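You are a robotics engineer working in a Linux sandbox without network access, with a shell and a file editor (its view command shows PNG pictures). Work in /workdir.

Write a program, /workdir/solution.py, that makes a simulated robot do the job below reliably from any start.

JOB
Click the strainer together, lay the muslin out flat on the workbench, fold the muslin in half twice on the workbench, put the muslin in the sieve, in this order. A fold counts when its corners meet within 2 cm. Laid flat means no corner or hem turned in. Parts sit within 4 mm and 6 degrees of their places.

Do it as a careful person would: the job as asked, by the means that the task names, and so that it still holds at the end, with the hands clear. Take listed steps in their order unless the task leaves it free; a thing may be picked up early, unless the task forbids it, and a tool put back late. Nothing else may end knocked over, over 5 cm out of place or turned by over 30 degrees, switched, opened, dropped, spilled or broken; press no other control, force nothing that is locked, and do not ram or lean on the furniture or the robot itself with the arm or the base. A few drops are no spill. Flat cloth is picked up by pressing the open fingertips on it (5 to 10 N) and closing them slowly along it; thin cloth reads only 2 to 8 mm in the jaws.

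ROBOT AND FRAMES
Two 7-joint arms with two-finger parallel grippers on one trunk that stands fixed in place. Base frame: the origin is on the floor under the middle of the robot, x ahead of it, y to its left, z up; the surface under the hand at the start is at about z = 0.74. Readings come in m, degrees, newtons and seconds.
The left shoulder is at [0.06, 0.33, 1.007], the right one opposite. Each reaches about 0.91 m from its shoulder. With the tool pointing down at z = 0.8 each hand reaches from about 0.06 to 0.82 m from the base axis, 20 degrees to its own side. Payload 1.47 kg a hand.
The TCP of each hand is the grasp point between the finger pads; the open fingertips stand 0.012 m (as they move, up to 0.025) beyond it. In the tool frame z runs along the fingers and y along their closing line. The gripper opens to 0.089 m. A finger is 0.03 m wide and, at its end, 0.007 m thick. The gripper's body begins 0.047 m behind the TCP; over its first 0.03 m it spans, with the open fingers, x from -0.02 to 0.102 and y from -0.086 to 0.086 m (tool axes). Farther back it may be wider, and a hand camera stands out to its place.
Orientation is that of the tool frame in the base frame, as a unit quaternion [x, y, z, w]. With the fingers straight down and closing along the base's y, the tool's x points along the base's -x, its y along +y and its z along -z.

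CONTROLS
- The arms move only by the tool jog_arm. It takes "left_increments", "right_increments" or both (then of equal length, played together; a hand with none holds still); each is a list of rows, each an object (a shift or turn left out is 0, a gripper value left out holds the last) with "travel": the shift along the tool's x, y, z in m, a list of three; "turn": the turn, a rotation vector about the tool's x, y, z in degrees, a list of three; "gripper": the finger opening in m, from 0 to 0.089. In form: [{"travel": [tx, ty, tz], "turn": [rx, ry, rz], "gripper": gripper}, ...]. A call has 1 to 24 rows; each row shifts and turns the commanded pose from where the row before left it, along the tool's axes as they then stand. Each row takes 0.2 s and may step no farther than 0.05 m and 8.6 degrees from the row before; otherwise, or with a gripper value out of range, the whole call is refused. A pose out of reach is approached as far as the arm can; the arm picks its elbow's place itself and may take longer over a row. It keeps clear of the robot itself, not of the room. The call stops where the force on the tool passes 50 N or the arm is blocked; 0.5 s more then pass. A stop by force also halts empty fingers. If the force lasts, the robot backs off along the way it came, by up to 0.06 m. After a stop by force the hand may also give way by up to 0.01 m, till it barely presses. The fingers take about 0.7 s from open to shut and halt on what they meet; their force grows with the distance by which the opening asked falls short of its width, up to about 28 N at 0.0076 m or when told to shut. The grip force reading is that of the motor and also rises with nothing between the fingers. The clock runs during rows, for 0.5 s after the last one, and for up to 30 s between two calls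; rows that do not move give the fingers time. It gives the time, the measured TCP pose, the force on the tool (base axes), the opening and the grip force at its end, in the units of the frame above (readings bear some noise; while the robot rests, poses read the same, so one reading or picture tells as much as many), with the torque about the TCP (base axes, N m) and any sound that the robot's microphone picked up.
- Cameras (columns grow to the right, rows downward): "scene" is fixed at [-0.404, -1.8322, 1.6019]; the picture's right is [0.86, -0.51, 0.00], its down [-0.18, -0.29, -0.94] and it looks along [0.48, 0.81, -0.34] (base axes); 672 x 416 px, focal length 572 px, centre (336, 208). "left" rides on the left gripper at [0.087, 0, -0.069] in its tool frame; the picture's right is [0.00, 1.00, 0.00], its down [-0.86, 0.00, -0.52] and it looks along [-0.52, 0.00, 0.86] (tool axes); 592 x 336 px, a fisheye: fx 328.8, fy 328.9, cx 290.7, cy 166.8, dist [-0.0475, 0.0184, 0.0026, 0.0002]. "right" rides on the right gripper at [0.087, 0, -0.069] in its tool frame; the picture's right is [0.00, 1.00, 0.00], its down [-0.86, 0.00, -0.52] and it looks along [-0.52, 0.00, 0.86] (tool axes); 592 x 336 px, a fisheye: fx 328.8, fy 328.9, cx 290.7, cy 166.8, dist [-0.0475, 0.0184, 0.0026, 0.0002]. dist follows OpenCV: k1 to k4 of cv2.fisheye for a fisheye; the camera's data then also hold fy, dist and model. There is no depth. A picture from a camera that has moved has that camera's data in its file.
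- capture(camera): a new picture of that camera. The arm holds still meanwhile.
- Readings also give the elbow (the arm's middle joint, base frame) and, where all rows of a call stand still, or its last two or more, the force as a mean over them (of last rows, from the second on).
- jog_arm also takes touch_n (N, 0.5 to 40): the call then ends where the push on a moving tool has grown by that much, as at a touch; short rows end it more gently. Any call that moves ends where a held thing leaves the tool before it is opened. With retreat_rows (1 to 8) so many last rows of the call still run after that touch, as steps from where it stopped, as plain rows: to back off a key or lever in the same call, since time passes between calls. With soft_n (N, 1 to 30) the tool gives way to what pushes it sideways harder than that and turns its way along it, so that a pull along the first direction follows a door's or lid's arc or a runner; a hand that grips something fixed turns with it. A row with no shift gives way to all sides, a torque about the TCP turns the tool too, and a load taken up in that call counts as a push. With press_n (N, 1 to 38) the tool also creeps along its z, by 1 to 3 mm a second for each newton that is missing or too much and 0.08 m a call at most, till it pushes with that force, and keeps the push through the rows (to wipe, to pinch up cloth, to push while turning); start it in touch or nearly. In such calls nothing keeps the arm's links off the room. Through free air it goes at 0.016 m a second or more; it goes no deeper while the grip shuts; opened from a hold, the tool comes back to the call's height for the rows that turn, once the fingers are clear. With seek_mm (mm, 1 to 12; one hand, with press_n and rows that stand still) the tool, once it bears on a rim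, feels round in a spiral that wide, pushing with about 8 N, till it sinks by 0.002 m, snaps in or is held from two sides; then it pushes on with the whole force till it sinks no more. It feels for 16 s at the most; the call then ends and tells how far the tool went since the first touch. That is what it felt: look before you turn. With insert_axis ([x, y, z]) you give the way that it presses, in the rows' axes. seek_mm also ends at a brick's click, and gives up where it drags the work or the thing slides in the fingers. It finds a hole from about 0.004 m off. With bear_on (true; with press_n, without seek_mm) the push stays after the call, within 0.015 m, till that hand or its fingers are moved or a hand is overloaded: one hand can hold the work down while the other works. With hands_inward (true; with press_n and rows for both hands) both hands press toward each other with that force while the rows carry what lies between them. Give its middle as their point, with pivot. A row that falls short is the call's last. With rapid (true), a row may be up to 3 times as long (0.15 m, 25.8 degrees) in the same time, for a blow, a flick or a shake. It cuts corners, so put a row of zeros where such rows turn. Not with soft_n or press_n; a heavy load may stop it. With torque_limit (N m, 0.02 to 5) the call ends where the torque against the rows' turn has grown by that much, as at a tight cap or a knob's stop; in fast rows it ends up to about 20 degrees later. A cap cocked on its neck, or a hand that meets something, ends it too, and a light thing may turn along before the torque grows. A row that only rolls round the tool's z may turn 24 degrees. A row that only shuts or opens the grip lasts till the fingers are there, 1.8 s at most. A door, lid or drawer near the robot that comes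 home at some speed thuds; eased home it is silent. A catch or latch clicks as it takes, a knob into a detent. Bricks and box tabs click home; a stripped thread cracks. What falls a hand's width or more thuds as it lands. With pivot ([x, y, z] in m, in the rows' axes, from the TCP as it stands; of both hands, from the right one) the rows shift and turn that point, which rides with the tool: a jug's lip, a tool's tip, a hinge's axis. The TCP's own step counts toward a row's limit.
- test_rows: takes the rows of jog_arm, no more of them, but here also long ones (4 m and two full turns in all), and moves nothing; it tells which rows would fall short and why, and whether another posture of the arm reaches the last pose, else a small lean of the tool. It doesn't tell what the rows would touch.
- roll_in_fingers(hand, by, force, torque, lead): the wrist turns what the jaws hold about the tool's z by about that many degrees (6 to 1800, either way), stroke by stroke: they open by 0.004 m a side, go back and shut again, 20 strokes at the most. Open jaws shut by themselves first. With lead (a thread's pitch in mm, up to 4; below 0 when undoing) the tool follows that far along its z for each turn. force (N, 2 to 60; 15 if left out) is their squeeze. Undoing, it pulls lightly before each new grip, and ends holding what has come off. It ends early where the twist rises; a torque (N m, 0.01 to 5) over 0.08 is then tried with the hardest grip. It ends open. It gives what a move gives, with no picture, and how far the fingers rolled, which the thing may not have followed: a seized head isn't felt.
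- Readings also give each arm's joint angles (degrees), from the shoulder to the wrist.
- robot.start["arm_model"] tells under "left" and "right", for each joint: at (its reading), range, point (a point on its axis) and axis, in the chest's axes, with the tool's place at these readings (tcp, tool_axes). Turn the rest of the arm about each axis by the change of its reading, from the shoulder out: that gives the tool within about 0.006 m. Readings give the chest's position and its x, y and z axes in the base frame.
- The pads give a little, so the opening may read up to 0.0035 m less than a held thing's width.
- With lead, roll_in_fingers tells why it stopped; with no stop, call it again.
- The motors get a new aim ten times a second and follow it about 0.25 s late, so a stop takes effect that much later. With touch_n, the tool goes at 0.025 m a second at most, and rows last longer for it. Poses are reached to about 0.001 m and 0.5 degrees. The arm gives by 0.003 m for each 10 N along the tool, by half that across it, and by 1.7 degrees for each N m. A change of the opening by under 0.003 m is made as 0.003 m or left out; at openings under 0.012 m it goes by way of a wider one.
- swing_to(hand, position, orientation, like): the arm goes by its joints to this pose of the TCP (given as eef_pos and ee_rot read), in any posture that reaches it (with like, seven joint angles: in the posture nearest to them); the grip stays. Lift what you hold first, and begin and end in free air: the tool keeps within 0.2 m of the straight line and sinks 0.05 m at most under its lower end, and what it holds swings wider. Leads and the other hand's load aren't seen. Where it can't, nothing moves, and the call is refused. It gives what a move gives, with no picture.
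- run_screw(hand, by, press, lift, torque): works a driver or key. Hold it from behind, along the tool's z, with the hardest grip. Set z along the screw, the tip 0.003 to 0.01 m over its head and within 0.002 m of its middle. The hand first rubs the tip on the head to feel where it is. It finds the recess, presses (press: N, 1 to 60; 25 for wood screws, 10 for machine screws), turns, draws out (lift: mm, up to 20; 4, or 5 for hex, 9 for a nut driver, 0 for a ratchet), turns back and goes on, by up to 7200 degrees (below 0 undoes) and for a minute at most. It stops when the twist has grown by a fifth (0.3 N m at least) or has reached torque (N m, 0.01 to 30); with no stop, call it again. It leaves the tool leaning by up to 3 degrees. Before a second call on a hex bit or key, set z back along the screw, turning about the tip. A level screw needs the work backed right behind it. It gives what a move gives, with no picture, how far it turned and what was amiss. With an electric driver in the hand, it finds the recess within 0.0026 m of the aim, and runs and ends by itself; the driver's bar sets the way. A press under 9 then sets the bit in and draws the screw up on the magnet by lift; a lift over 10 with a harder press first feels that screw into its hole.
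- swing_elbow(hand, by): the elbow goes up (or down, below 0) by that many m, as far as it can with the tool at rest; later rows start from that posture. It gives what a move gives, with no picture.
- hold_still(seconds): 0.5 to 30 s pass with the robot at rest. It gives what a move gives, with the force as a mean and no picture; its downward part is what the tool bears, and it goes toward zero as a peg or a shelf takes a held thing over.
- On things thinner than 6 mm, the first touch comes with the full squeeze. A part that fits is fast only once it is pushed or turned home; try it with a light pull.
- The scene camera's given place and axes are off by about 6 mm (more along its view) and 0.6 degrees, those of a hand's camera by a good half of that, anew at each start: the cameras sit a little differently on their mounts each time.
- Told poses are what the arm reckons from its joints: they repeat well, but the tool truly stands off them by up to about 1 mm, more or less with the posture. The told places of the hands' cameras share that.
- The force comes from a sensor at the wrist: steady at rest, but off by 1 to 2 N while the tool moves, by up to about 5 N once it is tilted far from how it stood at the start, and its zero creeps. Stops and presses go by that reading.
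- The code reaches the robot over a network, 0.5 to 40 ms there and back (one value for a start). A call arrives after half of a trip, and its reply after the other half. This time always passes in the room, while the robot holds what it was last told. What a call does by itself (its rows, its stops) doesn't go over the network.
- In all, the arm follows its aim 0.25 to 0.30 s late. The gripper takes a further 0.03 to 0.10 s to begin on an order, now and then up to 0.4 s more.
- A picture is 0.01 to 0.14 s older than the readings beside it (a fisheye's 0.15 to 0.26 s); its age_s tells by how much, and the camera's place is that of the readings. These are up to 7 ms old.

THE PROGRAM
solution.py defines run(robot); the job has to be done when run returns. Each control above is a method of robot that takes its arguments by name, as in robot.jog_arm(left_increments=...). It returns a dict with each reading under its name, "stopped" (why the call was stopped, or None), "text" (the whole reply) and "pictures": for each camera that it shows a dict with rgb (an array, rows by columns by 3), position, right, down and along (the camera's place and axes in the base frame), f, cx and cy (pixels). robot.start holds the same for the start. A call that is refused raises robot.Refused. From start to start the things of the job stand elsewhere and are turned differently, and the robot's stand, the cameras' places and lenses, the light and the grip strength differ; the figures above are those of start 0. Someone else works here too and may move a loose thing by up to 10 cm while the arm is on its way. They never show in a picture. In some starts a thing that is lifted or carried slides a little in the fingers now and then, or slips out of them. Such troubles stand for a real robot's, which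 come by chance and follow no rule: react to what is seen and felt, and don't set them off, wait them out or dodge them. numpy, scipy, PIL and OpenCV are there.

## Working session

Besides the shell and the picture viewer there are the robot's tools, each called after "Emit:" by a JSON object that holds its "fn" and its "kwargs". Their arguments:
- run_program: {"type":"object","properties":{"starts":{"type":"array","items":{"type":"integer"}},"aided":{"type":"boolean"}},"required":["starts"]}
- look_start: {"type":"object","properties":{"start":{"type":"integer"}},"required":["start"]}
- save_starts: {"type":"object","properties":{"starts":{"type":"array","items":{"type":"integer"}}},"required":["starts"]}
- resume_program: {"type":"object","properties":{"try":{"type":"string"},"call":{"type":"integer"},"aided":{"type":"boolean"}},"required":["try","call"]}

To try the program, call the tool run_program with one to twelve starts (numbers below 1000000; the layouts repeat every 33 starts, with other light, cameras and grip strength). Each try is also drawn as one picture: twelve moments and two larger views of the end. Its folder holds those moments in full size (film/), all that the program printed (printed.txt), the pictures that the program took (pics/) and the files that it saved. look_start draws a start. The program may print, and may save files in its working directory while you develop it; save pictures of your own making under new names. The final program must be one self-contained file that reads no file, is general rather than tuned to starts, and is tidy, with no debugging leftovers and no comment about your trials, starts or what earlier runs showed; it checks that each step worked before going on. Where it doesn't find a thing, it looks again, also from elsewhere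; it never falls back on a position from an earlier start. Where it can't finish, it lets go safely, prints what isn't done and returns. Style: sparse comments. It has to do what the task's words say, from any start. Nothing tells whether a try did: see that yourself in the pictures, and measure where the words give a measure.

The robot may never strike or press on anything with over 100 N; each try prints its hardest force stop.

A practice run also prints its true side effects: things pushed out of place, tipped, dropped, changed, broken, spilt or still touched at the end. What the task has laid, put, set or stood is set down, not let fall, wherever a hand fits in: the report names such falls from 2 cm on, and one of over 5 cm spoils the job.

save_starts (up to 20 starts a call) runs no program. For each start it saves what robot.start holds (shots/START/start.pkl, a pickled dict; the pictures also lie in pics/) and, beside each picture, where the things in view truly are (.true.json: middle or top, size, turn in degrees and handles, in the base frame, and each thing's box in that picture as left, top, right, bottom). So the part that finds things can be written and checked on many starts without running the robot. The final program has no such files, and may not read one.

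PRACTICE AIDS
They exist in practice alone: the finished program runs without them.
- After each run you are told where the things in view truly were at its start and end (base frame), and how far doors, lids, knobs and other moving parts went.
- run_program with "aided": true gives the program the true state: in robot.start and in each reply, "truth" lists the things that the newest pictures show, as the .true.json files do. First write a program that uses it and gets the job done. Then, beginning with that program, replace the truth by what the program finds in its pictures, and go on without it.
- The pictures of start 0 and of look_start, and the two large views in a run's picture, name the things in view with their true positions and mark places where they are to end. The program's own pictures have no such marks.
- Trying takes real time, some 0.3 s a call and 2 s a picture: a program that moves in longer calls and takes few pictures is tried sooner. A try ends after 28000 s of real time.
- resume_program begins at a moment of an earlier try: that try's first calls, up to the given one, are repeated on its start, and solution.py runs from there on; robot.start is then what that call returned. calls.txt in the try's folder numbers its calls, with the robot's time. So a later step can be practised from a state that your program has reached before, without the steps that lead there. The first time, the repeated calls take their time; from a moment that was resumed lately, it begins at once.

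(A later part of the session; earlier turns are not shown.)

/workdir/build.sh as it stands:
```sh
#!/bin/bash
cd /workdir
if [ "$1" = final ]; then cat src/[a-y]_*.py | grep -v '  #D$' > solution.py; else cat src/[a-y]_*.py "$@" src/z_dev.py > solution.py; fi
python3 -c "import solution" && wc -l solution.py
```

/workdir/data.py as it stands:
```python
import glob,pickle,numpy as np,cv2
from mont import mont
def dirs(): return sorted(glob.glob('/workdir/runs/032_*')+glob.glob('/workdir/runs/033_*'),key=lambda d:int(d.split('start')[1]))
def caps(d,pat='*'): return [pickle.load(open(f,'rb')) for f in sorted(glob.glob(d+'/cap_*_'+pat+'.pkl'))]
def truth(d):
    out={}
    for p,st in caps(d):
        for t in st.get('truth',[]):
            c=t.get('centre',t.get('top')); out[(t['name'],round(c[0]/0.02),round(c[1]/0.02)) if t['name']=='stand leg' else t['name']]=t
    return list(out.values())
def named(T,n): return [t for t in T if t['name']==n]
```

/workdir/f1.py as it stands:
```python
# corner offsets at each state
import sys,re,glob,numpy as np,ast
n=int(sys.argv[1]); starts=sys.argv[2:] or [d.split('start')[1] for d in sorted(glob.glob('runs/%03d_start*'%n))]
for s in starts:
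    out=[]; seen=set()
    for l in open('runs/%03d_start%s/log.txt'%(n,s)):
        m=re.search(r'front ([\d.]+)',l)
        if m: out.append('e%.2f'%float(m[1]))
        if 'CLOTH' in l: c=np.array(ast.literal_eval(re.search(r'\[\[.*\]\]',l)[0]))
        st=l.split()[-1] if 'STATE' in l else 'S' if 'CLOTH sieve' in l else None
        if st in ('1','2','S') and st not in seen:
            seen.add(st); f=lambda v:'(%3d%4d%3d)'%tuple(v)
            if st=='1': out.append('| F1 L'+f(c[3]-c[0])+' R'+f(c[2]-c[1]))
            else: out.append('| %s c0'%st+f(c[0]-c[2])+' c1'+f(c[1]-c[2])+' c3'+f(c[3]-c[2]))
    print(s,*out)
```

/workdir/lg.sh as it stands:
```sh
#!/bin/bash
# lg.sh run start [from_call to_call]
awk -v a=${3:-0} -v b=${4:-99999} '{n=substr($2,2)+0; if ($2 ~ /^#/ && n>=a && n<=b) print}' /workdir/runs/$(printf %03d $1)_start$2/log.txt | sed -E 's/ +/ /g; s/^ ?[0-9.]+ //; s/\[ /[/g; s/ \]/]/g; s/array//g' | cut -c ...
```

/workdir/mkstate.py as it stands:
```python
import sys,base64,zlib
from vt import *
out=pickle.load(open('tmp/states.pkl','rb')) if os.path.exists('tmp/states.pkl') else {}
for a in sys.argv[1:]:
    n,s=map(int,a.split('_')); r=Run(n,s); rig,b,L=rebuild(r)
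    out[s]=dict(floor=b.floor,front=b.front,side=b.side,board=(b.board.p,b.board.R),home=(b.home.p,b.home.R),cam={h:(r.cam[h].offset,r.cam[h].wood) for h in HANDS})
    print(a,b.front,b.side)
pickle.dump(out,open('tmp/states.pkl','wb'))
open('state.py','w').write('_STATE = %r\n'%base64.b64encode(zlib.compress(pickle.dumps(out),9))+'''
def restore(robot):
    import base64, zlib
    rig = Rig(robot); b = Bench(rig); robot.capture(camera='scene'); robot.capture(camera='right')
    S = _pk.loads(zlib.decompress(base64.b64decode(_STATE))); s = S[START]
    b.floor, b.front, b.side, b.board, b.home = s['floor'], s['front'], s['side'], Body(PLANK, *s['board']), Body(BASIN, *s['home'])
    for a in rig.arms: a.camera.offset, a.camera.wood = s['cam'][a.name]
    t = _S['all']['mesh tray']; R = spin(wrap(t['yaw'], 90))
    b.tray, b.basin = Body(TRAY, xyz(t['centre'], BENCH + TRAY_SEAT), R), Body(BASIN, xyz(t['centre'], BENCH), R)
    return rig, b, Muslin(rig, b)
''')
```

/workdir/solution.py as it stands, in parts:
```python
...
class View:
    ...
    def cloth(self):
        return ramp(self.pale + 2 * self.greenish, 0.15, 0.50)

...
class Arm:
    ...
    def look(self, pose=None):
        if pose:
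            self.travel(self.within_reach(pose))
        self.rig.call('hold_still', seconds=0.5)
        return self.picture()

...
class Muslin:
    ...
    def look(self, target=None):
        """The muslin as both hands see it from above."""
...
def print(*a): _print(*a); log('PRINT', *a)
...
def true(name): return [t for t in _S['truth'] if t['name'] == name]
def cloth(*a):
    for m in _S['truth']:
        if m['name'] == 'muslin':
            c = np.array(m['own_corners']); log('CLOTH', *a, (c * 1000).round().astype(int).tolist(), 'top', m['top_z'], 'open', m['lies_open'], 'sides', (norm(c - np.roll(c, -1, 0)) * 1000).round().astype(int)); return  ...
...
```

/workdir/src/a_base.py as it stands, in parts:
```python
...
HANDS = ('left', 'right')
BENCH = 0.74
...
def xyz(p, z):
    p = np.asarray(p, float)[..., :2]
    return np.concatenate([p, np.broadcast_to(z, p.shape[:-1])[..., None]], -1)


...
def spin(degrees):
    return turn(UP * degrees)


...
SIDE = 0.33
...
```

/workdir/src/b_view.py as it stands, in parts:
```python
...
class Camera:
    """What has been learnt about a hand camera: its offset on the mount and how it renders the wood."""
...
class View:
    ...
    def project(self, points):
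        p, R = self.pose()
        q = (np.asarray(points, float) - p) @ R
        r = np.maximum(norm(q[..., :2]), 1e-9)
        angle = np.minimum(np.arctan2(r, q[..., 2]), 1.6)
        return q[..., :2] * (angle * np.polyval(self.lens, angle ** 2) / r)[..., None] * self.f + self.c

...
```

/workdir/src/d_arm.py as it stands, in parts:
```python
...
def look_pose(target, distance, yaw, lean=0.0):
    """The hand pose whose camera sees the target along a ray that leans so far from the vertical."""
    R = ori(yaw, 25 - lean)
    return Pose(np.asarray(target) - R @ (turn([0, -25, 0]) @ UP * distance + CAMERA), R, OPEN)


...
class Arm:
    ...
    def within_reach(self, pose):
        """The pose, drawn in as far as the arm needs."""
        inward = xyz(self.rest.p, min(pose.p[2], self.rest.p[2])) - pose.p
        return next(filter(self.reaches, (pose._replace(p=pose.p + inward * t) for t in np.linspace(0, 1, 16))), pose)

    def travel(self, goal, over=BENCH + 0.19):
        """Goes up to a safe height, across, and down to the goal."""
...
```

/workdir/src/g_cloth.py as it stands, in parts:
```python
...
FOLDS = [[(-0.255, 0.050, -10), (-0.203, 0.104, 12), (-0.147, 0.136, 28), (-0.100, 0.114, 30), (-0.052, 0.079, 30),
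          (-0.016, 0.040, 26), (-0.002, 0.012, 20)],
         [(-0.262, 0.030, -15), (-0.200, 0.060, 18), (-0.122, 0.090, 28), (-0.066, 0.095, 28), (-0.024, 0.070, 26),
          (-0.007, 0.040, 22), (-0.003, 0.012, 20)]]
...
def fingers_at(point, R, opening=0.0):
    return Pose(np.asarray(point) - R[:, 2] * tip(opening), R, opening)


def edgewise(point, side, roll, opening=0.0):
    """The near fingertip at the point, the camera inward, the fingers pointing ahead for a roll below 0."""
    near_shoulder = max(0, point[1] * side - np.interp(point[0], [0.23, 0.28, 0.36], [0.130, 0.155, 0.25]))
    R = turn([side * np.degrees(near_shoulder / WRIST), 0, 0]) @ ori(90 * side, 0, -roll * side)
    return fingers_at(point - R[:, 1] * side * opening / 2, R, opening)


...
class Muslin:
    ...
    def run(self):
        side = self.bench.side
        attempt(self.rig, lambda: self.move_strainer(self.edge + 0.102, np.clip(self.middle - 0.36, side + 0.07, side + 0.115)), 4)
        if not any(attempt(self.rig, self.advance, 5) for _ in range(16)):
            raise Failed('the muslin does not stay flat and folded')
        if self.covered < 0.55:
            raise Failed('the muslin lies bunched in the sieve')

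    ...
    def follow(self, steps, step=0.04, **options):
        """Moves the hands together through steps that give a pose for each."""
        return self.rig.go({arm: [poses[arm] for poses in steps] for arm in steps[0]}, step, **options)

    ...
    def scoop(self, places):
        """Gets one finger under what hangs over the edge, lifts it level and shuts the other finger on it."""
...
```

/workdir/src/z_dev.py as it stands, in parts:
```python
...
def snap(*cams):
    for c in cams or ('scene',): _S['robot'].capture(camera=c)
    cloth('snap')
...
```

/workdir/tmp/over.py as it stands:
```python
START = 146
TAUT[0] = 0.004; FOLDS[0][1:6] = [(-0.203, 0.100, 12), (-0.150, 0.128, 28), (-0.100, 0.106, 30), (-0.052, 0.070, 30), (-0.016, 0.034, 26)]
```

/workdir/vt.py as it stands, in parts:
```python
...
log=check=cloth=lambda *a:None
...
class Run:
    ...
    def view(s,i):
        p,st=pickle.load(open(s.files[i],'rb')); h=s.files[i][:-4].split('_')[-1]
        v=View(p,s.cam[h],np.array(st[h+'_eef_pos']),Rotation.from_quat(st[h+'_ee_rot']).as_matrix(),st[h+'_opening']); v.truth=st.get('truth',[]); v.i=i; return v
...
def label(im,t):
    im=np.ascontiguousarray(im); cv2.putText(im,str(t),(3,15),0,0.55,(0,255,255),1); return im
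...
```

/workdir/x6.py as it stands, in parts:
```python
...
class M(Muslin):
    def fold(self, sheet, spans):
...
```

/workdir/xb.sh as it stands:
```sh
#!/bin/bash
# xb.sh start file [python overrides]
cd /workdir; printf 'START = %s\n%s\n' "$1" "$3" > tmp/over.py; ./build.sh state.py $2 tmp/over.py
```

```bash
cd /workdir; diff runs/064_start132/solution.py runs/068_start140/solution.py; echo ======; diff runs/063_start137/solution.py runs/064_start132/solution.py | grep -E 'FOLDS|\(-0\.|self.fold|OVERH|y = '; python3 f1.py 64 | cut -c1-170; python3 f1.py 68 | cut -c1-170
```

```text
1406,1407c1406,1407
< FOLDS = [[(-0.255, 0.050, -10), (-0.203, 0.107, 12), (-0.145, 0.143, 28), (-0.100, 0.135, 30), (-0.052, 0.108, 30),
<           (-0.016, 0.060, 26), (-0.002, 0.012, 20)],
---
> FOLDS = [[(-0.255, 0.050, -10), (-0.203, 0.104, 12), (-0.147, 0.136, 28), (-0.100, 0.114, 30), (-0.052, 0.079, 30),
>           (-0.016, 0.040, 26), (-0.002, 0.012, 20)],
1409c1409
<           (-0.008, 0.040, 22), (-0.005, 0.012, 20)]]
---
>           (-0.007, 0.040, 22), (-0.003, 0.012, 20)]]
1412c1412
< OVERHANGS = (0.007, 0.0115, 0.026)
---
> OVERHANGS = (0.007, 0.0095, 0.026)
1598c1598
<         self.rig.glide({arm: arm.within_reach(raised(pose, 0.16)) for arm, pose in poses.items()})
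---
>         self.rig.glide({arm: arm.within_reach(raised(poses[arm], 0.16)) if arm in poses else arm.rest for arm in self.sides})
1695d1694
<         park(self.rig.arms[arm is self.rig.left])
1771c1770,1772
<             poses = [edgewise(ends[arm] + [x, 0, z], self.sides[arm], less) for less in range(roll, -17, -2)]
---
>             # Two hands keep the hem taut, and the left one leads a little against the bias of the weave.
>             apart = np.array([0.004, 0.0025, 0.065 * z]) * self.sides[arm] * (len(spans) - 1)
>             poses = [edgewise(ends[arm] + [x, 0, z] + apart, self.sides[arm], less) for less in range(roll, -17, -2)]
1778,1780c1779,1781
<         for arm, end in ends.items():
<             in_fingers = self.edge + SIDE - end[0] + 0.012
<             end += [-in_fingers, self.sides[arm] * 0.0025 * (len(spans) - 1), 0]
---
>         for end in ends.values():
>             overhang = self.edge + SIDE - end[0]
>             end[0] -= overhang + 0.012
======
< FOLDS = [[(-0.255, 0.048, -15), (-0.200, 0.107, -5), (-0.145, 0.147, 5), (-0.100, 0.138, 15), (-0.052, 0.110, 20),
<           (-0.015, 0.060, 20), (0, 0.012, 20)],
<          [(-0.262, 0.030, -15), (-0.200, 0.060, 18), (-0.122, 0.090, 20), (-0.066, 0.095, 20), (-0.024, 0.070, 20),
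<           (-0.008, 0.040, 20), (-0.005, 0.012, 20)]]
> FOLDS = [[(-0.255, 0.050, -10), (-0.203, 0.107, 12), (-0.145, 0.143, 28), (-0.100, 0.135, 30), (-0.052, 0.108, 30),
>           (-0.016, 0.060, 26), (-0.002, 0.012, 20)],
>          [(-0.262, 0.030, -15), (-0.200, 0.060, 18), (-0.122, 0.090, 28), (-0.066, 0.095, 28), (-0.024, 0.070, 26),
>           (-0.008, 0.040, 22), (-0.005, 0.012, 20)]]
< OVERHANG = 0.007
> OVERHANGS = (0.007, 0.0115, 0.026)
>         return OVERHANGS[self.folds] + 0.003 * (self.misses % 3)
<             self.fold(self.line_up(sheet, max(-0.07, side + 0.345)), {rig.right: 0.025})
>             y = max(np.interp(self.edge, [0.28, 0.38], [-0.07, -0.16]), side + 0.345)
>             self.fold(self.line_up(sheet, y), {rig.right: 0.025})
<         middles = np.linspace((hem.start.p + hem.end.p) / 2, (self.edge - OVERHANG, self.middle, BENCH), 8)
<             shift = np.array([self.edge + (0.091 if self.folds == 2 else SIDE / 2 - OVERHANG), y, BENCH]) - centre
>             shift = np.array([self.edge + SIDE / (8 ** 0.5 if self.folds == 2 else 2) - self.overhang, y, BENCH]) - centre
<     def scoop(self, places, overhang=OVERHANG):
<         self.follow([hands(-0.02 - overhang / 2, 0), hands(-0.016, low + 0.005), hands(-0.002, low)], 0.02)
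>         self.follow([hands(-0.02 - self.overhang / 2, 0), hands(-0.016, low + 0.005), hands(-0.002, low)], 0.02)
>         if not self.folds:
>         elif thickness < self.one_layer + 0.00015 * self.folds ** 2:
<         self.follow([hands(-0.02, 0.12, min(most, 0), gap)], 0.03)
>         self.follow([hands(-0.02, 0.12, 0, gap)], 0.03)
132 e0.38 | F1 L(  2   1  1) R( 16   0  0) | 2 c0( -7   2  1) c1(  1 -17  0) c3(  0   0  1) | S c0( -7 -12  0) c1( 15   1  0) c3( -4  -4  0)
133 e0.33 | F1 L(  1   2  1) R( 10  -2  0) | 2 c0( -7   1  3) c1( -2 -10  0) c3(  2  -2  2) | S c0( -6  -9  2) c1(  9  -1 -1) c3( -2   0  0)
134 e0.38 | F1 L(  5  -2  1) R( 12  -3  0) | 2 c0( 12  -3  3) c1( -2 -12  0) c3( 12   1  0) | S c0( -3   6  3) c1( 14  -3  0) c3( -4  10  0)
135 e0.33
136 e0.38 | F1 L(  2  -1  1) R( 14  -2  0) | 2 c0( -6  -3  4) c1( -1 -14  0) c3(  2  -5  2) | S c0( -2  -8  2) c1( 10  -1 -1) c3(  2   1  1)
137 e0.33 | F1 L(  2   0  1) R( 12  -2  0) | 2 c0( -5  -3  3) c1( -2 -12  0) c3(  3  -5  2) | S c0( -5  -8  2) c1( 10  -4 -1) c3( -2   2  1)
138 e0.33 | F1 L(  4  -1  0) R(  8  -3  1) | 2 c0( -2  -5  2) c1( -3  -9  0) c3(  4  -4  1) | S c0( -3  -7  2) c1(  5  -5 -1) c3( -1   0  1)
146 e0.28 | F1 L(  5   5  1) R( 29   4  0) | 2 c0(-13  -4  2) c1(  5 -32  0) c3(  1  -3  1) | S c0( -4 -17  2) c1( 29   3  1) c3( -1  -2  1)
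150 e0.38 | F1 L(  2  -2  0) R( 12  -6  0) | 2 c0( -9  -1  3) c1( -5 -13  0) c3( -3  -2  2) | S c0(-13 -15  0) c1(  7  -2 -1) c3( -5  -3  2)
152 e0.38 | F1 L(  3  -3  0) R(  4  -7  2) | 2 c0( -6  -3  5) c1( -4  -6  0) c3( -2  -3  4)
154 e0.28 | F1 L( -3  -2  1) R(  7  -4  1) | 2 c0(-13   0  2) c1( -2 -10 -1) c3( -8  -6  1) | S c0( -5 -15  1) c1( 11  -3 -1) c3(  1 -11  1)
161 e0.23 | F1 L(  1   0  1) R(  7  -7  1) | 2 c0(-10  -2  2) c1( -6  -8 -1) c3( -2  -4  1) | S c0( -5 -13  2) c1(  7  -5 -1) c3(  0  -3  2)
140 e0.28 | F1 L( -3   2  0) R( -3  -5  0) | 2 c0( -3   0  1) c1( -2  -1 -1) c3(  5  -6  1)
143 e0.28 | F1 L( -4   1  0) R( -2  -8  0) | 2 c0(  0  -2  2) c1( -5  -2 -1) c3(  6  -9  1)
145 e0.28 | F1 L( -8   0  1) R(  0  -4  1) | 2 c0( -3   0  1) c1( -1  -3 -1) c3(  2 -12  1) | S c0( -2  -7  0) c1(  2  -1 -1) c3(  8   2  1)
149 e0.33 | F1 L( -6   0  1) R(  3  -5  0) | 2 c0( -3   1  1) c1( -3  -4 -1) c3(  4  -9  0) | S c0( -2  -8  0) c1(  4  -6 -1) c3(  6   1  1)
151 e0.33
153 e0.38 | F1 L( -6  -4  1) R( -3  -7  0) | 2 c0( -1   0  3) c1( -4   0  0) c3(  4  -9  2) | S c0(  0  -3  1) c1(  0  -6 -1) c3(  5   2  1)
155 e0.38 | F1 L(-11   2  0) R(  2  -4  1) | 2 c0( -2   0  0) c1( -2  -4 -1) c3(  7 -11  1) | S c0( -4  -7  0) c1(  4  -6 -1) c3(  8   4  1)
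157 e0.28 | F1 L(-11   2  1) R(  5  -2  1) | 2 c0( -3  -1  1) c1(  0  -6 -1) c3(  5 -14  1) | S c0( -3  -9  0) c1(  5  -3 -1) c3( 11   2  1)
159 e0.28 | F1 L( -5   1  0) R(  2  -5  1) | 2 c0( -1  -1  2) c1( -4  -3 -1) c3(  7  -8  1) | S c0( -2  -5  2) c1(  4  -6 -1) c3(  6   4  1)
160 e0.28 | F1 L( -6  -3  1) R( -1  -6  0) | 2 c0( -1   3  2) c1( -5   0 -1) c3(  4  -6  1)
162 e0.38 | F1 L( -1  -6  1) R( -1  -8  0) | 2 c0( -2  -4  3) c1( -4  -3 -1) c3(  1  -9  1) | S c0( -1  -6  3) c1( -1  -4 -1) c3(  6   0  2)
163 e0.28 | F1 L( -4  -5  1) R( -5  -7  0) | 2 c0( -6   1  3) c1( -7   2  0) c3( -2  -7  3) | S c0( -4 -12 11) c1(  0  -8 -1) c3(  2  -6  1)
```

```bash
cd /workdir; cat > f2.py <<'E'
# top views after a state:  f2.py state run...
import sys,re
from vt import *
ims=[]; P=200
for n in map(int,sys.argv[2:]):
  for d in sorted(glob.glob('/workdir/runs/%03d_start*'%n)):
    m=re.search(r'#(\d+) STATE '+sys.argv[1],open(d+'/log.txt').read())
    if not m: continue
    r=Run.__new__(Run); r.d=d; r.cam={h:Camera() for h in HANDS}
    r.files={int(os.path.basename(f).split('_')[1]):f for f in glob.glob(r.d+'/cap_*.pkl')}
    v=r.view(int(m[1])); L=open(d+'/log.txt').read()
    c=np.array(re.findall(r'#%s CLOTH look \[\s*(\S+)\s+([-\d.]+)\s*\]'%m[1],L)[0],float)
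    k=(0.24 if sys.argv[1]=='2' else 0.4)/P; ij=np.moveaxis(np.mgrid[:P,:P],0,-1); uv=v.project(xyz(c[:2]-(ij-P/2)*k,BENCH+0.002)).astype(np.float32)
    ims.append(label(cv2.remap(v.rgb[...,::-1].astype(np.uint8),uv[...,0],uv[...,1],cv2.INTER_CUBIC),'%d_%s'%(n,d.split('start')[1])))
W=8
while len(ims)%W: ims.append(ims[0]*0)
cv2.imwrite('tmp/a.png',np.vstack([np.hstack(ims[i:i+W]) for i in range(0,len(ims),W)]))
E
python3 f2.py 2 63 64 68
```

```text
(no output)
```

View /workdir/tmp/a.png

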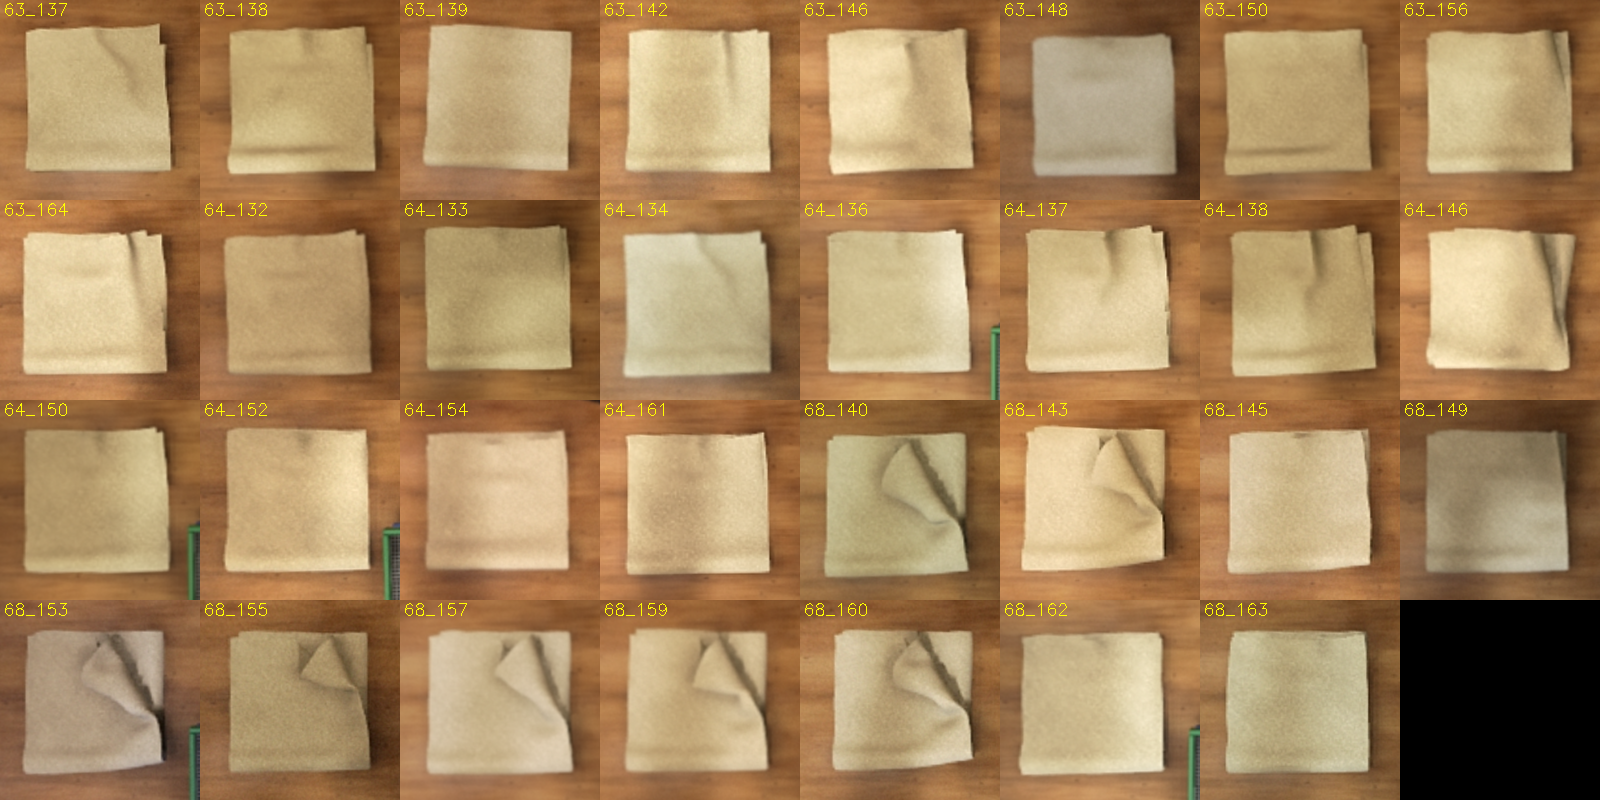

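```bash
cd /workdir; for r in 053_start12 058_start2; do grep -nE 'self.fold\(|^FOLDS|^ +\[?\(-0\.' runs/$r/solution.py; done; python3 f2.py 2 53 58; python3 mkstate.py 68_160 68_153 68_140 68_157; cat x3.py x4.py x6.py; cat > x8.py <<'E'
SP = 0.025
def run(robot):
    rig, b, m = restore(robot)
    m.folds, m.turned, m.one_layer = 1, 90, 0.0014
    sheet = m.look()
    m.fold(sheet, {rig.right: SP}); m.look(); log('STATE 2'); c = cloth('end') * 1000
    print((c - c[2]).round().tolist(), true('muslin')[0]['top_z'])
E
./xb.sh 160 x8.py 'SP=0.005'
```

```text
1374:        (-0.019, 0.025, 35), (0, 0.012, 35)]
1485:            self.fold(self.line_up(sheet, self.middle), {rig.left: SPAN, rig.right: -SPAN})
1487:            self.fold(self.line_up(sheet, max(-0.07, side + 0.345)), {rig.right: 0})
1382:FOLDS = [[(-0.255, 0.048, -15), (-0.200, 0.107, -5), (-0.145, 0.147, 5), (-0.100, 0.138, 15), (-0.052, 0.110, 20),
1383:          (-0.015, 0.060, 20), (0, 0.012, 20)],
1384:         [(-0.262, 0.030, -15), (-0.200, 0.060, 18), (-0.122, 0.090, 20), (-0.066, 0.095, 20), (-0.024, 0.070, 20),
1385:          (-0.008, 0.040, 20), (-0.005, 0.012, 20)]]
1498:            self.fold(self.line_up(sheet, self.middle), {rig.left: SPAN, rig.right: -SPAN})
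1500:            self.fold(self.line_up(sheet, max(-0.07, side + 0.345)), {rig.right: 0.025})
68_160 0.28080844453431425 -0.4486821245501259
68_153 0.3804541053714486 -0.49848508085103
68_140 0.27939637939719025 -0.4492517787737704
68_157 0.27986282969248055 -0.44792099074838204
FOLDED, TURNED = 0, 0
def run(robot):
    rig, b, m = restore(robot)
    m.folds, m.turned = FOLDED, TURNED
    any(attempt(rig, m.advance, 2) for _ in range(8))
class Muslin2(Muslin):
    def find_strainer(self):
        b = self.bench
        views = self.rig.right.look_round(b.basin.p, 0.24, (-85, 85))
        b.basin = find_square(BASIN, views, BENCH, 'xyw') or b.basin
        b.tray = Body(TRAY, b.basin.p + UP * TRAY_SEAT, b.basin.R)
        return views
    def move_strainer(self, x, y):
        if self.folds: return
        park(self.rig.left); self.find_strainer()
        goal = Body(BASIN, (x, y, BENCH), np.eye(3))
        drag(self.rig.right, self.bench.basin, goal); self.bench.basin = goal; self.find_strainer()
    def transfer(self, sheet): cloth('DONE')
    def spread(self, sheet):
        self.n = getattr(self, 'n', 0) + 1
        self.over = [0.012, 0.016, 0.020, 0.024][(int(self.bench.board.p[0] * 1e5) + self.n) % 4]; log('over', self.over)
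        if self.n > 5: raise RuntimeError('too many')
        return Muslin.spread(self, sheet)
def run(robot):
    rig = Rig(robot); bench = Bench(rig)
    for arm in rig.right, rig.left: attempt(rig, arm.unwind, 2)
    attempt(rig, bench.explore, 3)
    bench.parts = []
    Muslin2(rig, bench).run()
OFF = 0.025
PATH = None
class M(Muslin):
    def fold(self, sheet, spans):
        def hands(x, z, roll, opening=0.0):
            return {arm: edgewise(end + [x, 0, z], self.sides[arm], roll)._replace(opening=opening) for arm, end in ends.items()}
        ends = {arm: sheet.end(1, sheet.end(1)[1] + span) for arm, span in spans.items()}
        for end in ends.values():
            overhang = self.edge + SIDE - end[0]
            end[0] -= overhang + 0.006
        most = next((roll for roll in range(MOST, -15, -3) if all(arm.reaches(pose) for arm, pose in hands(0.03, 0.05, roll).items())), -15)
        self.scoop({arm: sheet.end(-1)[1] + span for arm, span in spans.items()})
        L = self.rig.left
        L.travel(L.within_reach(look_pose(end + [-0.10, 0.02, 0.04], 0.36, 90, -45)))
        for x, z, roll in PATH or FOLDS[1]:
            self.follow([hands(x, z, min(roll, most))], 0.015); snap('left')
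        self.folds += 1
        gap = max(arm.opening for arm in spans) / 2 + 0.014
        self.follow([hands(0, 0.012, most, gap)] * 4 + [hands(0.03, 0.016, most, gap), hands(0.03, 0.05, most, gap)], 0.01)
        self.follow([hands(-0.02, 0.12, min(most, 0), gap)], 0.03); snap('left')
MOST = 20
def run(robot):
    rig, b, m = restore(robot); m = M(rig, b); m.folds = 1; m.turned = TURNED
    m.fold(m.line_up(m.look(), max(-0.07, b.side + 0.345)), {rig.right: OFF})
    m.look()
TURNED = 0
1913 solution.py
```

View /workdir/tmp/a.png

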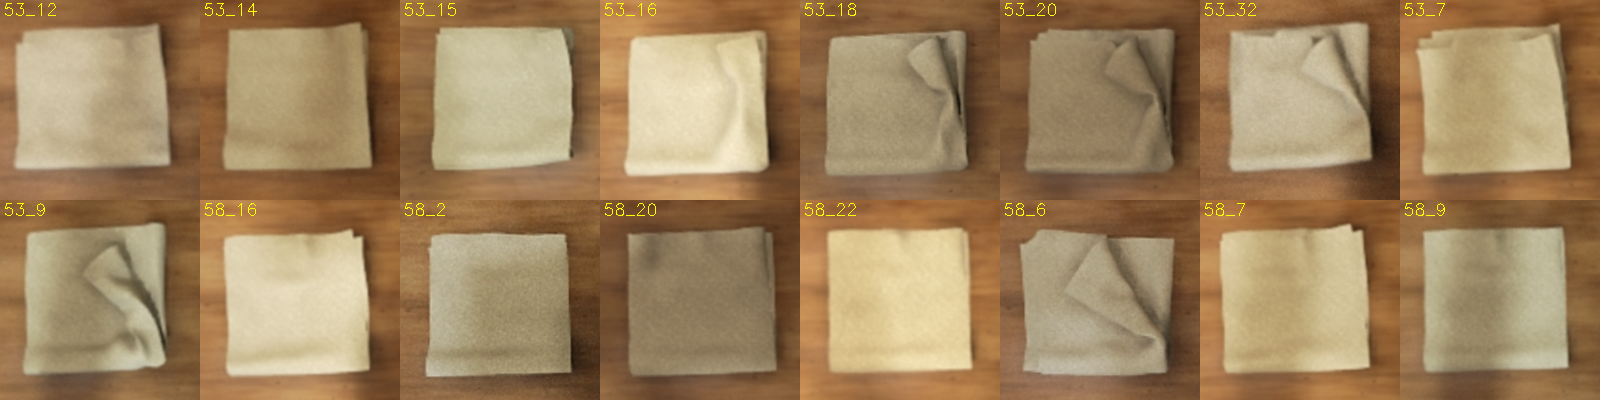

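```bash
cd /workdir; cat > x8.py <<'E'
SP, PATH, WATCH, TILT = 0.025, None, True, None
class M(Muslin):
    def fold(self, sheet, spans):
        def hand(arm, x, z, roll, dy=0, yaw=0):
            poses = [edgewise(ends[arm] + [x, dy, z], self.sides[arm], less) for less in range(roll, -17, -2)]
            poses = [fingers_at(ends[arm] + [x, dy, z], spin(yaw) @ p.R) for p in poses]
            return next(filter(arm.reaches, poses), poses[0])
        def hands(*a, opening=0.0):
            return {arm: hand(arm, *a)._replace(opening=opening) for arm in spans}
        ends = {arm: sheet.end(1, sheet.end(1)[1] + span) for arm, span in spans.items()}
        for end in ends.values():
            overhang = self.edge + SIDE - end[0]
            end[0] -= overhang + 0.012
        self.scoop({arm: sheet.end(-1)[1] + span for arm, span in spans.items()})
        L = self.rig.left
        path = PATH or FOLDS[1]
        if WATCH:
            L.travel(L.within_reach(look_pose(end + [-0.10, -0.02, 0.04], 0.33, 65, -50)))
            for step in path:
                self.follow([hands(*step)], 0.015); snap('left')
        else: self.follow([hands(*step) for step in path], 0.015)
        self.folds += 1
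        gap = max(arm.opening for arm in spans) / 2 + 0.014
        self.follow([hands(*path[-1], opening=gap)] * 4 + [hands(0.03, 0.016, 20, opening=gap), hands(0.03, 0.05, 20, opening=gap)], 0.01)
        self.follow([hands(-0.02, 0.12, 0, opening=gap)], 0.03)
def run(robot):
    rig, b, m = restore(robot); m = M(rig, b)
    m.folds, m.turned, m.one_layer = 1, 90, 0.0014
    sheet = m.look()
    m.fold(sheet, {rig.right: SP}); m.look(); log('STATE 2'); c = cloth('end') * 1000
    print((c - c[2]).round().tolist(), true('muslin')[0]['top_z'])
E
./xb.sh 160 x8.py ''
```

```text
1937 solution.py
```

Emit:
{"fn": "resume_program", "kwargs": {"try": "068_start160", "call": 456, "aided": true}}

```text
start 160: the program ran to its end; ended at 788 s after 38 calls; force stops 0; side effects: none; picture: runs/069_start160/film.png
truly, at the start (base frame, m): catch basin middle [0.424, -0.279, 0.758], turned -93.0 degrees; mesh tray middle [0.597, 0.301, 0.773], turned 102.0 degrees; drain plug middle [0.306, 0.343, 0.757], turned 75.0 degrees; stand leg middle [0.296, 0.378, 0.751], turned 99.0 degrees; stand leg middle [0.431, 0.45, 0.79], turned -152.0 degrees; stand leg middle [0.392, 0.296, 0.79], turned 57.0 degrees; stand leg middle [0.45, 0.263, 0.79], turned -24.0 degrees; muslin middle [0.66, -0.287, 0.76], its own corners [[0.753, -0.225, 0.741], [0.717, -0.337, 0.741], [0.666, -0.437, 0.758], [0.538, -0.224, 0.762]], 34% lying open; workbench top [0.68, 0.3, 0.74], turned -90.0 degrees; sieve top [0.597, 0.301, 0.767], turned 102.0 degrees; strainer board middle [0.534, 0.348, 0.751], turned -82.0 degrees
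truly, at the end (base frame, m): catch basin middle [0.383, -0.359, 0.758], turned -90.0 degrees; mesh tray middle [0.383, -0.36, 0.84], turned 90.0 degrees; stand leg middle [0.464, -0.276, 0.787], turned 145.0 degrees; stand leg middle [0.3, -0.277, 0.787], turned 148.0 degrees; muslin middle [0.523, -0.064, 0.745], its own corners [[0.602, 0.014, 0.744], [0.597, 0.014, 0.741], [0.602, 0.014, 0.742], [0.606, 0.006, 0.743]], 26% lying open; workbench top [0.68, 0.3, 0.74], turned -90.0 degrees; sieve top [0.383, -0.36, 0.835], turned -90.0 degrees; strainer board middle [0.534, 0.348, 0.751], turned -82.0 degrees
[[0.0, 0.0, 2.0], [-5.0, 0.0, -1.0], [0.0, 0.0, 0.0], [4.0, -8.0, 1.0]] 0.775
```

```bash
cd /workdir; cat raw.py; python3 t19.py 69 160 $(./lg.sh 69 160 | awk '/CLOTH snap/{print "r" substr($1,2)} /CLOTH look/{print substr($1,2)}' | tail -8)
```

```text
# raw.py run start:id ...
import sys,glob,pickle,cv2,numpy as np
n=int(sys.argv[1]); ims=[]
for a in sys.argv[2:]:
    s,i=a.split(':'); f=glob.glob('runs/%03d_start%s/cap_%03d_*.pkl'%(n,s,int(i)))[0]
    im=np.ascontiguousarray(np.array(pickle.load(open(f,'rb'))[0]['rgb'])[...,::-1].astype(np.uint8)); im=cv2.resize(im,(592,336))
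    cv2.putText(im,a,(5,20),0,0.6,(0,255,255),2); ims.append(im)
W=3 if len(ims)>4 else 2
while len(ims)%W: ims.append(ims[0]*0)
cv2.imwrite('tmp/a.png',np.vstack([np.hstack(ims[i:i+W]) for i in range(0,len(ims),W)]))
```

View /workdir/tmp/a.png

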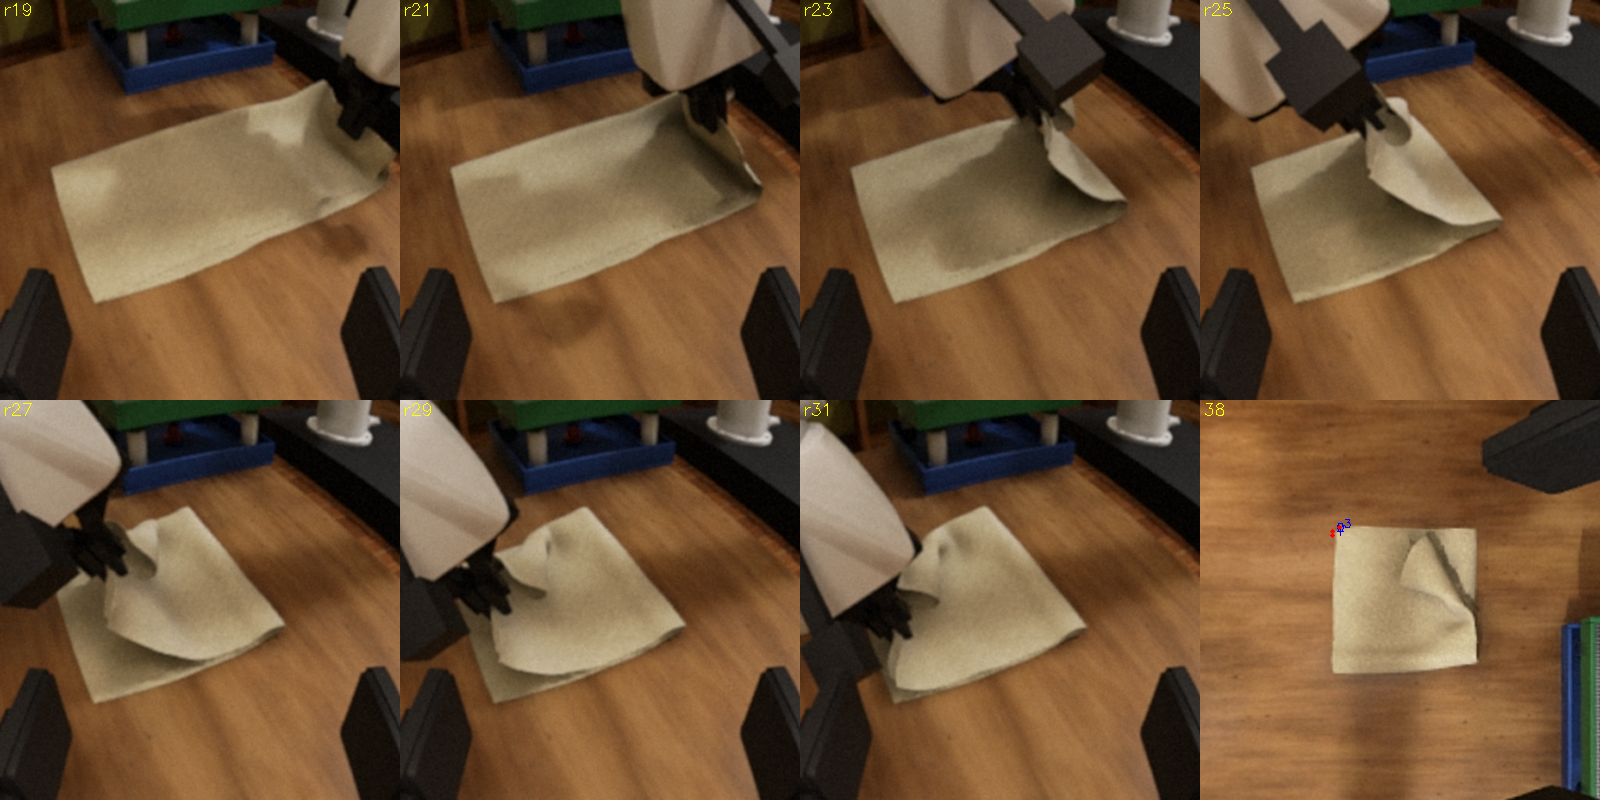

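```bash
cd /workdir; cat > v8.sh <<'E'
#!/bin/bash
# last resume's sequence
d=$(ls -d runs/* | tail -1); n=$((10#${d:5:3})); s=${d##*start}
python3 t19.py $n $s $(./lg.sh $n $s | awk '/CLOTH snap/{print "r" substr($1,2)} /CLOTH look/{print substr($1,2)}' | tail -${N:-8})
python3 -c "
import cv2; a=cv2.imread('tmp/a.png'); cv2.imwrite('tmp/a.png',cv2.resize(a,None,fx=.75,fy=.75,interpolation=cv2.INTER_AREA))"
E
chmod +x v8.sh; ./xb.sh 160 x8.py 'SP=0.0'
```

```text
1937 solution.py
```

Emit:
{"fn": "resume_program", "kwargs": {"try": "068_start160", "call": 456, "aided": true}}

```text
start 160: the program ran to its end; ended at 788 s after 38 calls; force stops 0; side effects: none; picture: runs/070_start160/film.png
truly, at the start (base frame, m): catch basin middle [0.424, -0.279, 0.758], turned -93.0 degrees; mesh tray middle [0.597, 0.301, 0.773], turned 102.0 degrees; drain plug middle [0.306, 0.343, 0.757], turned 75.0 degrees; stand leg middle [0.296, 0.378, 0.751], turned 99.0 degrees; stand leg middle [0.431, 0.45, 0.79], turned -152.0 degrees; stand leg middle [0.392, 0.296, 0.79], turned 57.0 degrees; stand leg middle [0.45, 0.263, 0.79], turned -24.0 degrees; muslin middle [0.66, -0.287, 0.76], its own corners [[0.753, -0.225, 0.741], [0.717, -0.337, 0.741], [0.666, -0.437, 0.758], [0.538, -0.224, 0.762]], 34% lying open; workbench top [0.68, 0.3, 0.74], turned -90.0 degrees; sieve top [0.597, 0.301, 0.767], turned 102.0 degrees; strainer board middle [0.534, 0.348, 0.751], turned -82.0 degrees
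truly, at the end (base frame, m): catch basin middle [0.383, -0.359, 0.758], turned -90.0 degrees; mesh tray middle [0.383, -0.36, 0.84], turned 90.0 degrees; stand leg middle [0.464, -0.276, 0.787], turned 145.0 degrees; stand leg middle [0.3, -0.277, 0.787], turned 148.0 degrees; muslin middle [0.524, -0.066, 0.744], its own corners [[0.602, 0.004, 0.753], [0.597, 0.014, 0.741], [0.603, 0.014, 0.742], [0.599, -0.018, 0.743]], 26% lying open; workbench top [0.68, 0.3, 0.74], turned -90.0 degrees; sieve top [0.383, -0.36, 0.835], turned -90.0 degrees; strainer board middle [0.534, 0.348, 0.751], turned -82.0 degrees
[[-1.0, -10.0, 11.0], [-6.0, 0.0, -1.0], [0.0, 0.0, 0.0], [-4.0, -32.0, 1.0]] 0.772
```

```bash
cd /workdir; ./v8.sh
```

```text
(no output)
```

View /workdir/tmp/a.png

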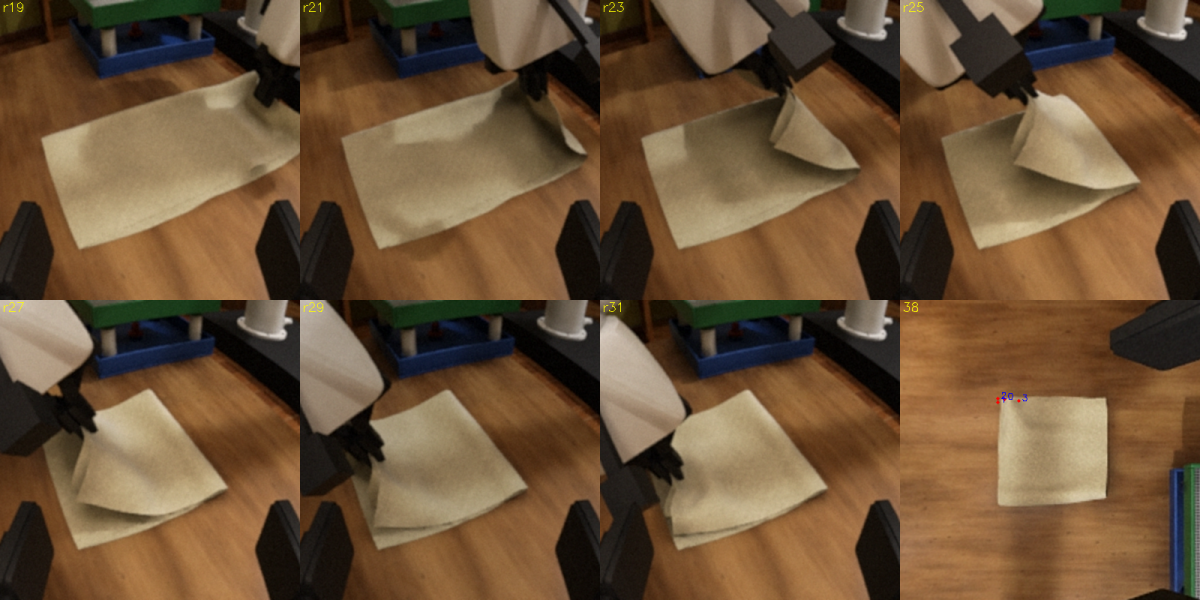

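```bash
cd /workdir; ./xb.sh 160 x8.py 'SP=0.022; PATH=[(-0.262, 0.030, -15, 0, 8), (-0.200, 0.060, 18, 0, 20), (-0.122, 0.090, 28, 0, 20), (-0.066, 0.095, 28, 0, 10), (-0.024, 0.070, 26), (-0.007, 0.040, 22), (-0.003, 0.012, 20)]'
```

```text
1937 solution.py
```

Emit:
{"fn": "resume_program", "kwargs": {"try": "068_start160", "call": 456, "aided": true}}

```text
start 160: the program ran to its end; ended at 788 s after 38 calls; force stops 0; side effects: none; picture: runs/071_start160/film.png
truly, at the start (base frame, m): catch basin middle [0.424, -0.279, 0.758], turned -93.0 degrees; mesh tray middle [0.597, 0.301, 0.773], turned 102.0 degrees; drain plug middle [0.306, 0.343, 0.757], turned 75.0 degrees; stand leg middle [0.296, 0.378, 0.751], turned 99.0 degrees; stand leg middle [0.431, 0.45, 0.79], turned -152.0 degrees; stand leg middle [0.392, 0.296, 0.79], turned 57.0 degrees; stand leg middle [0.45, 0.263, 0.79], turned -24.0 degrees; muslin middle [0.66, -0.287, 0.76], its own corners [[0.753, -0.225, 0.741], [0.717, -0.337, 0.741], [0.666, -0.437, 0.758], [0.538, -0.224, 0.762]], 34% lying open; workbench top [0.68, 0.3, 0.74], turned -90.0 degrees; sieve top [0.597, 0.301, 0.767], turned 102.0 degrees; strainer board middle [0.534, 0.348, 0.751], turned -82.0 degrees
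truly, at the end (base frame, m): catch basin middle [0.383, -0.359, 0.758], turned -90.0 degrees; mesh tray middle [0.383, -0.36, 0.84], turned 90.0 degrees; stand leg middle [0.464, -0.276, 0.787], turned 145.0 degrees; stand leg middle [0.3, -0.277, 0.787], turned 148.0 degrees; muslin middle [0.522, -0.064, 0.744], its own corners [[0.599, 0.015, 0.743], [0.598, 0.014, 0.741], [0.602, 0.014, 0.742], [0.604, 0.008, 0.743]], 26% lying open; workbench top [0.68, 0.3, 0.74], turned -90.0 degrees; sieve top [0.383, -0.36, 0.835], turned -90.0 degrees; strainer board middle [0.534, 0.348, 0.751], turned -82.0 degrees
[[-3.0, 1.0, 1.0], [-4.0, 0.0, -1.0], [0.0, 0.0, 0.0], [2.0, -6.0, 1.0]] 0.775
```

```bash
cd /workdir; ./v8.sh
```

```text
(no output)
```

View /workdir/tmp/a.png

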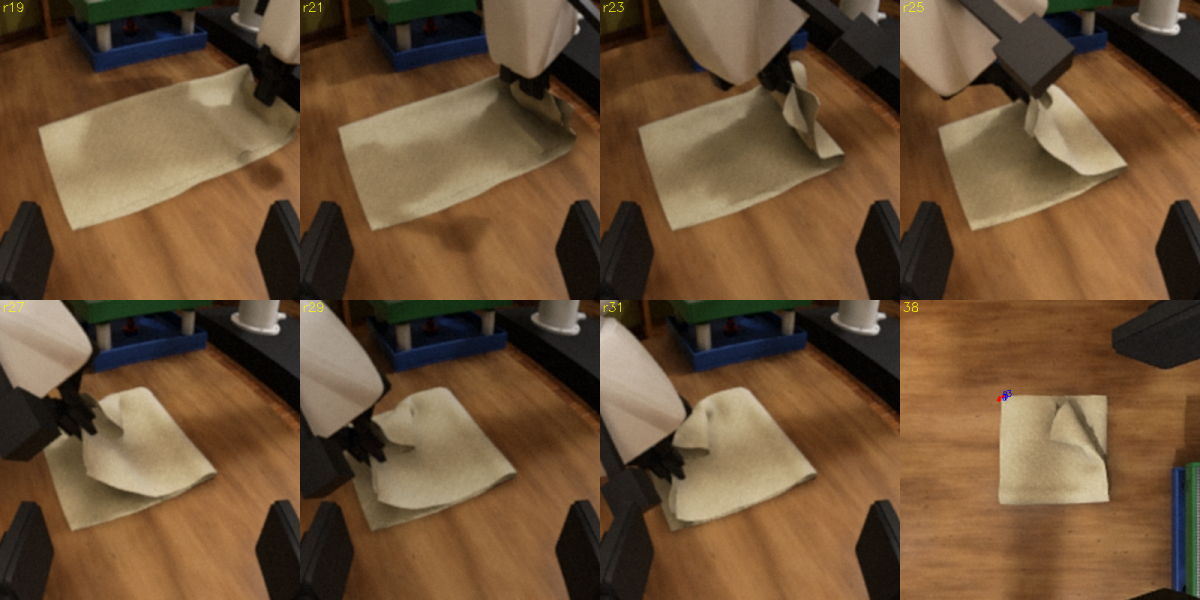

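```bash
cd /workdir; cat x7.py; ./xb.sh 160 x8.py 'SP=0.004; PATH=[(-0.262, 0.030, -15, 0, 0), (-0.200, 0.060, 18, 0, 12), (-0.122, 0.090, 28, 0, 18), (-0.066, 0.095, 28, 0.004, 18), (-0.028, 0.070, 26, 0.010, 15), (-0.012, 0.035, 22, 0.012, 10), (-0.003, 0.012, 20)]'
```

```text
OVER = (0.010, 0.010); BULGE = 0.0; TOP = 0.005; FWD = 0.003; LAY = True; STEP = True
class M(Muslin):
    def rel(self, tag):
        _S['robot'].capture(camera='left'); c = np.array(true('muslin')[0]['own_corners'])
        log('REL', tag, *[((c[norm(c - a.p).argmin()] - [self.edge, a.p[1], 0.741]) * [1000, 1000 * s, 1000]).round().astype(int) for a, s in self.sides.items()], [round(a.opening * 1000, 1) for a in self.sides])
    def scoop(self, places, overhang=OVERHANG):
        def hands(x, z, opening=0.085):
            return {arm: edgewise((self.edge + x, y, BENCH + z), self.sides[arm], -33, opening) for arm, y in places.items()}
        def play(steps): self.rig.play({arm: [poses[arm] for poses in steps] for arm in places})
        for arm in self.sides:
            arm.unwind()
        for arm, pose in hands(-0.012, 0.14).items():
            arm.swing_to(pose)
        self.rel('before')
        low = np.interp(self.edge, [0.24, 0.27], [-0.026, -0.032])
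        self.follow([hands(-0.02 - overhang / 2, 0), hands(-0.016, low + 0.005), hands(-0.002, low)], 0.02); self.rel('low')
        for part in np.linspace(0, 1, 9).reshape(3, 3):
            play([hands(-0.002 - BULGE * np.sin(np.pi * t), low + (TOP - low) * t) for t in part]); STEP and self.rel('z %.0f' % (1000 * (low + (TOP - low) * part[-1])))
        for part in np.r_[0.085, np.linspace(0.085, 0, 12), 0, 0].reshape(3, 5):
            play([hands(FWD, TOP, o) for o in part]); self.rel('close')
        self.check_held(places)
def run(robot):
    global OVERHANG
    rig, b, m = restore(robot); m = M(rig, b); b.map_obstacles()
    hem = m.find().hems()[0]
    OVERHANG = OVER[0] - 0.005
    m.draw_to_edge(hem)
    m.scoop({arm: m.middle + side * SPAN for arm, side in m.sides.items()})
    if LAY: m.hang_and_lay(0, 0.05); m.look()
1937 solution.py
```

Emit:
{"fn": "resume_program", "kwargs": {"try": "068_start160", "call": 456, "aided": true}}

```text
start 160: the program ran to its end; ended at 788 s after 38 calls; force stops 0; side effects: none; picture: runs/072_start160/film.png
truly, at the start (base frame, m): catch basin middle [0.424, -0.279, 0.758], turned -93.0 degrees; mesh tray middle [0.597, 0.301, 0.773], turned 102.0 degrees; drain plug middle [0.306, 0.343, 0.757], turned 75.0 degrees; stand leg middle [0.296, 0.378, 0.751], turned 99.0 degrees; stand leg middle [0.431, 0.45, 0.79], turned -152.0 degrees; stand leg middle [0.392, 0.296, 0.79], turned 57.0 degrees; stand leg middle [0.45, 0.263, 0.79], turned -24.0 degrees; muslin middle [0.66, -0.287, 0.76], its own corners [[0.753, -0.225, 0.741], [0.717, -0.337, 0.741], [0.666, -0.437, 0.758], [0.538, -0.224, 0.762]], 34% lying open; workbench top [0.68, 0.3, 0.74], turned -90.0 degrees; sieve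 top [0.597, 0.301, 0.767], turned 102.0 degrees; strainer board middle [0.534, 0.348, 0.751], turned -82.0 degrees
truly, at the end (base frame, m): catch basin middle [0.383, -0.359, 0.758], turned -90.0 degrees; mesh tray middle [0.383, -0.36, 0.84], turned 90.0 degrees; stand leg middle [0.464, -0.276, 0.787], turned 145.0 degrees; stand leg middle [0.3, -0.277, 0.787], turned 148.0 degrees; muslin middle [0.526, -0.065, 0.743], its own corners [[0.602, 0.015, 0.744], [0.601, 0.012, 0.741], [0.606, 0.012, 0.742], [0.605, 0.009, 0.743]], 27% lying open; workbench top [0.68, 0.3, 0.74], turned -90.0 degrees; sieve top [0.383, -0.36, 0.835], turned -90.0 degrees; strainer board middle [0.534, 0.348, 0.751], turned -82.0 degrees
[[-4.0, 3.0, 2.0], [-5.0, 0.0, -1.0], [0.0, 0.0, 0.0], [-1.0, -3.0, 1.0]] 0.759
```

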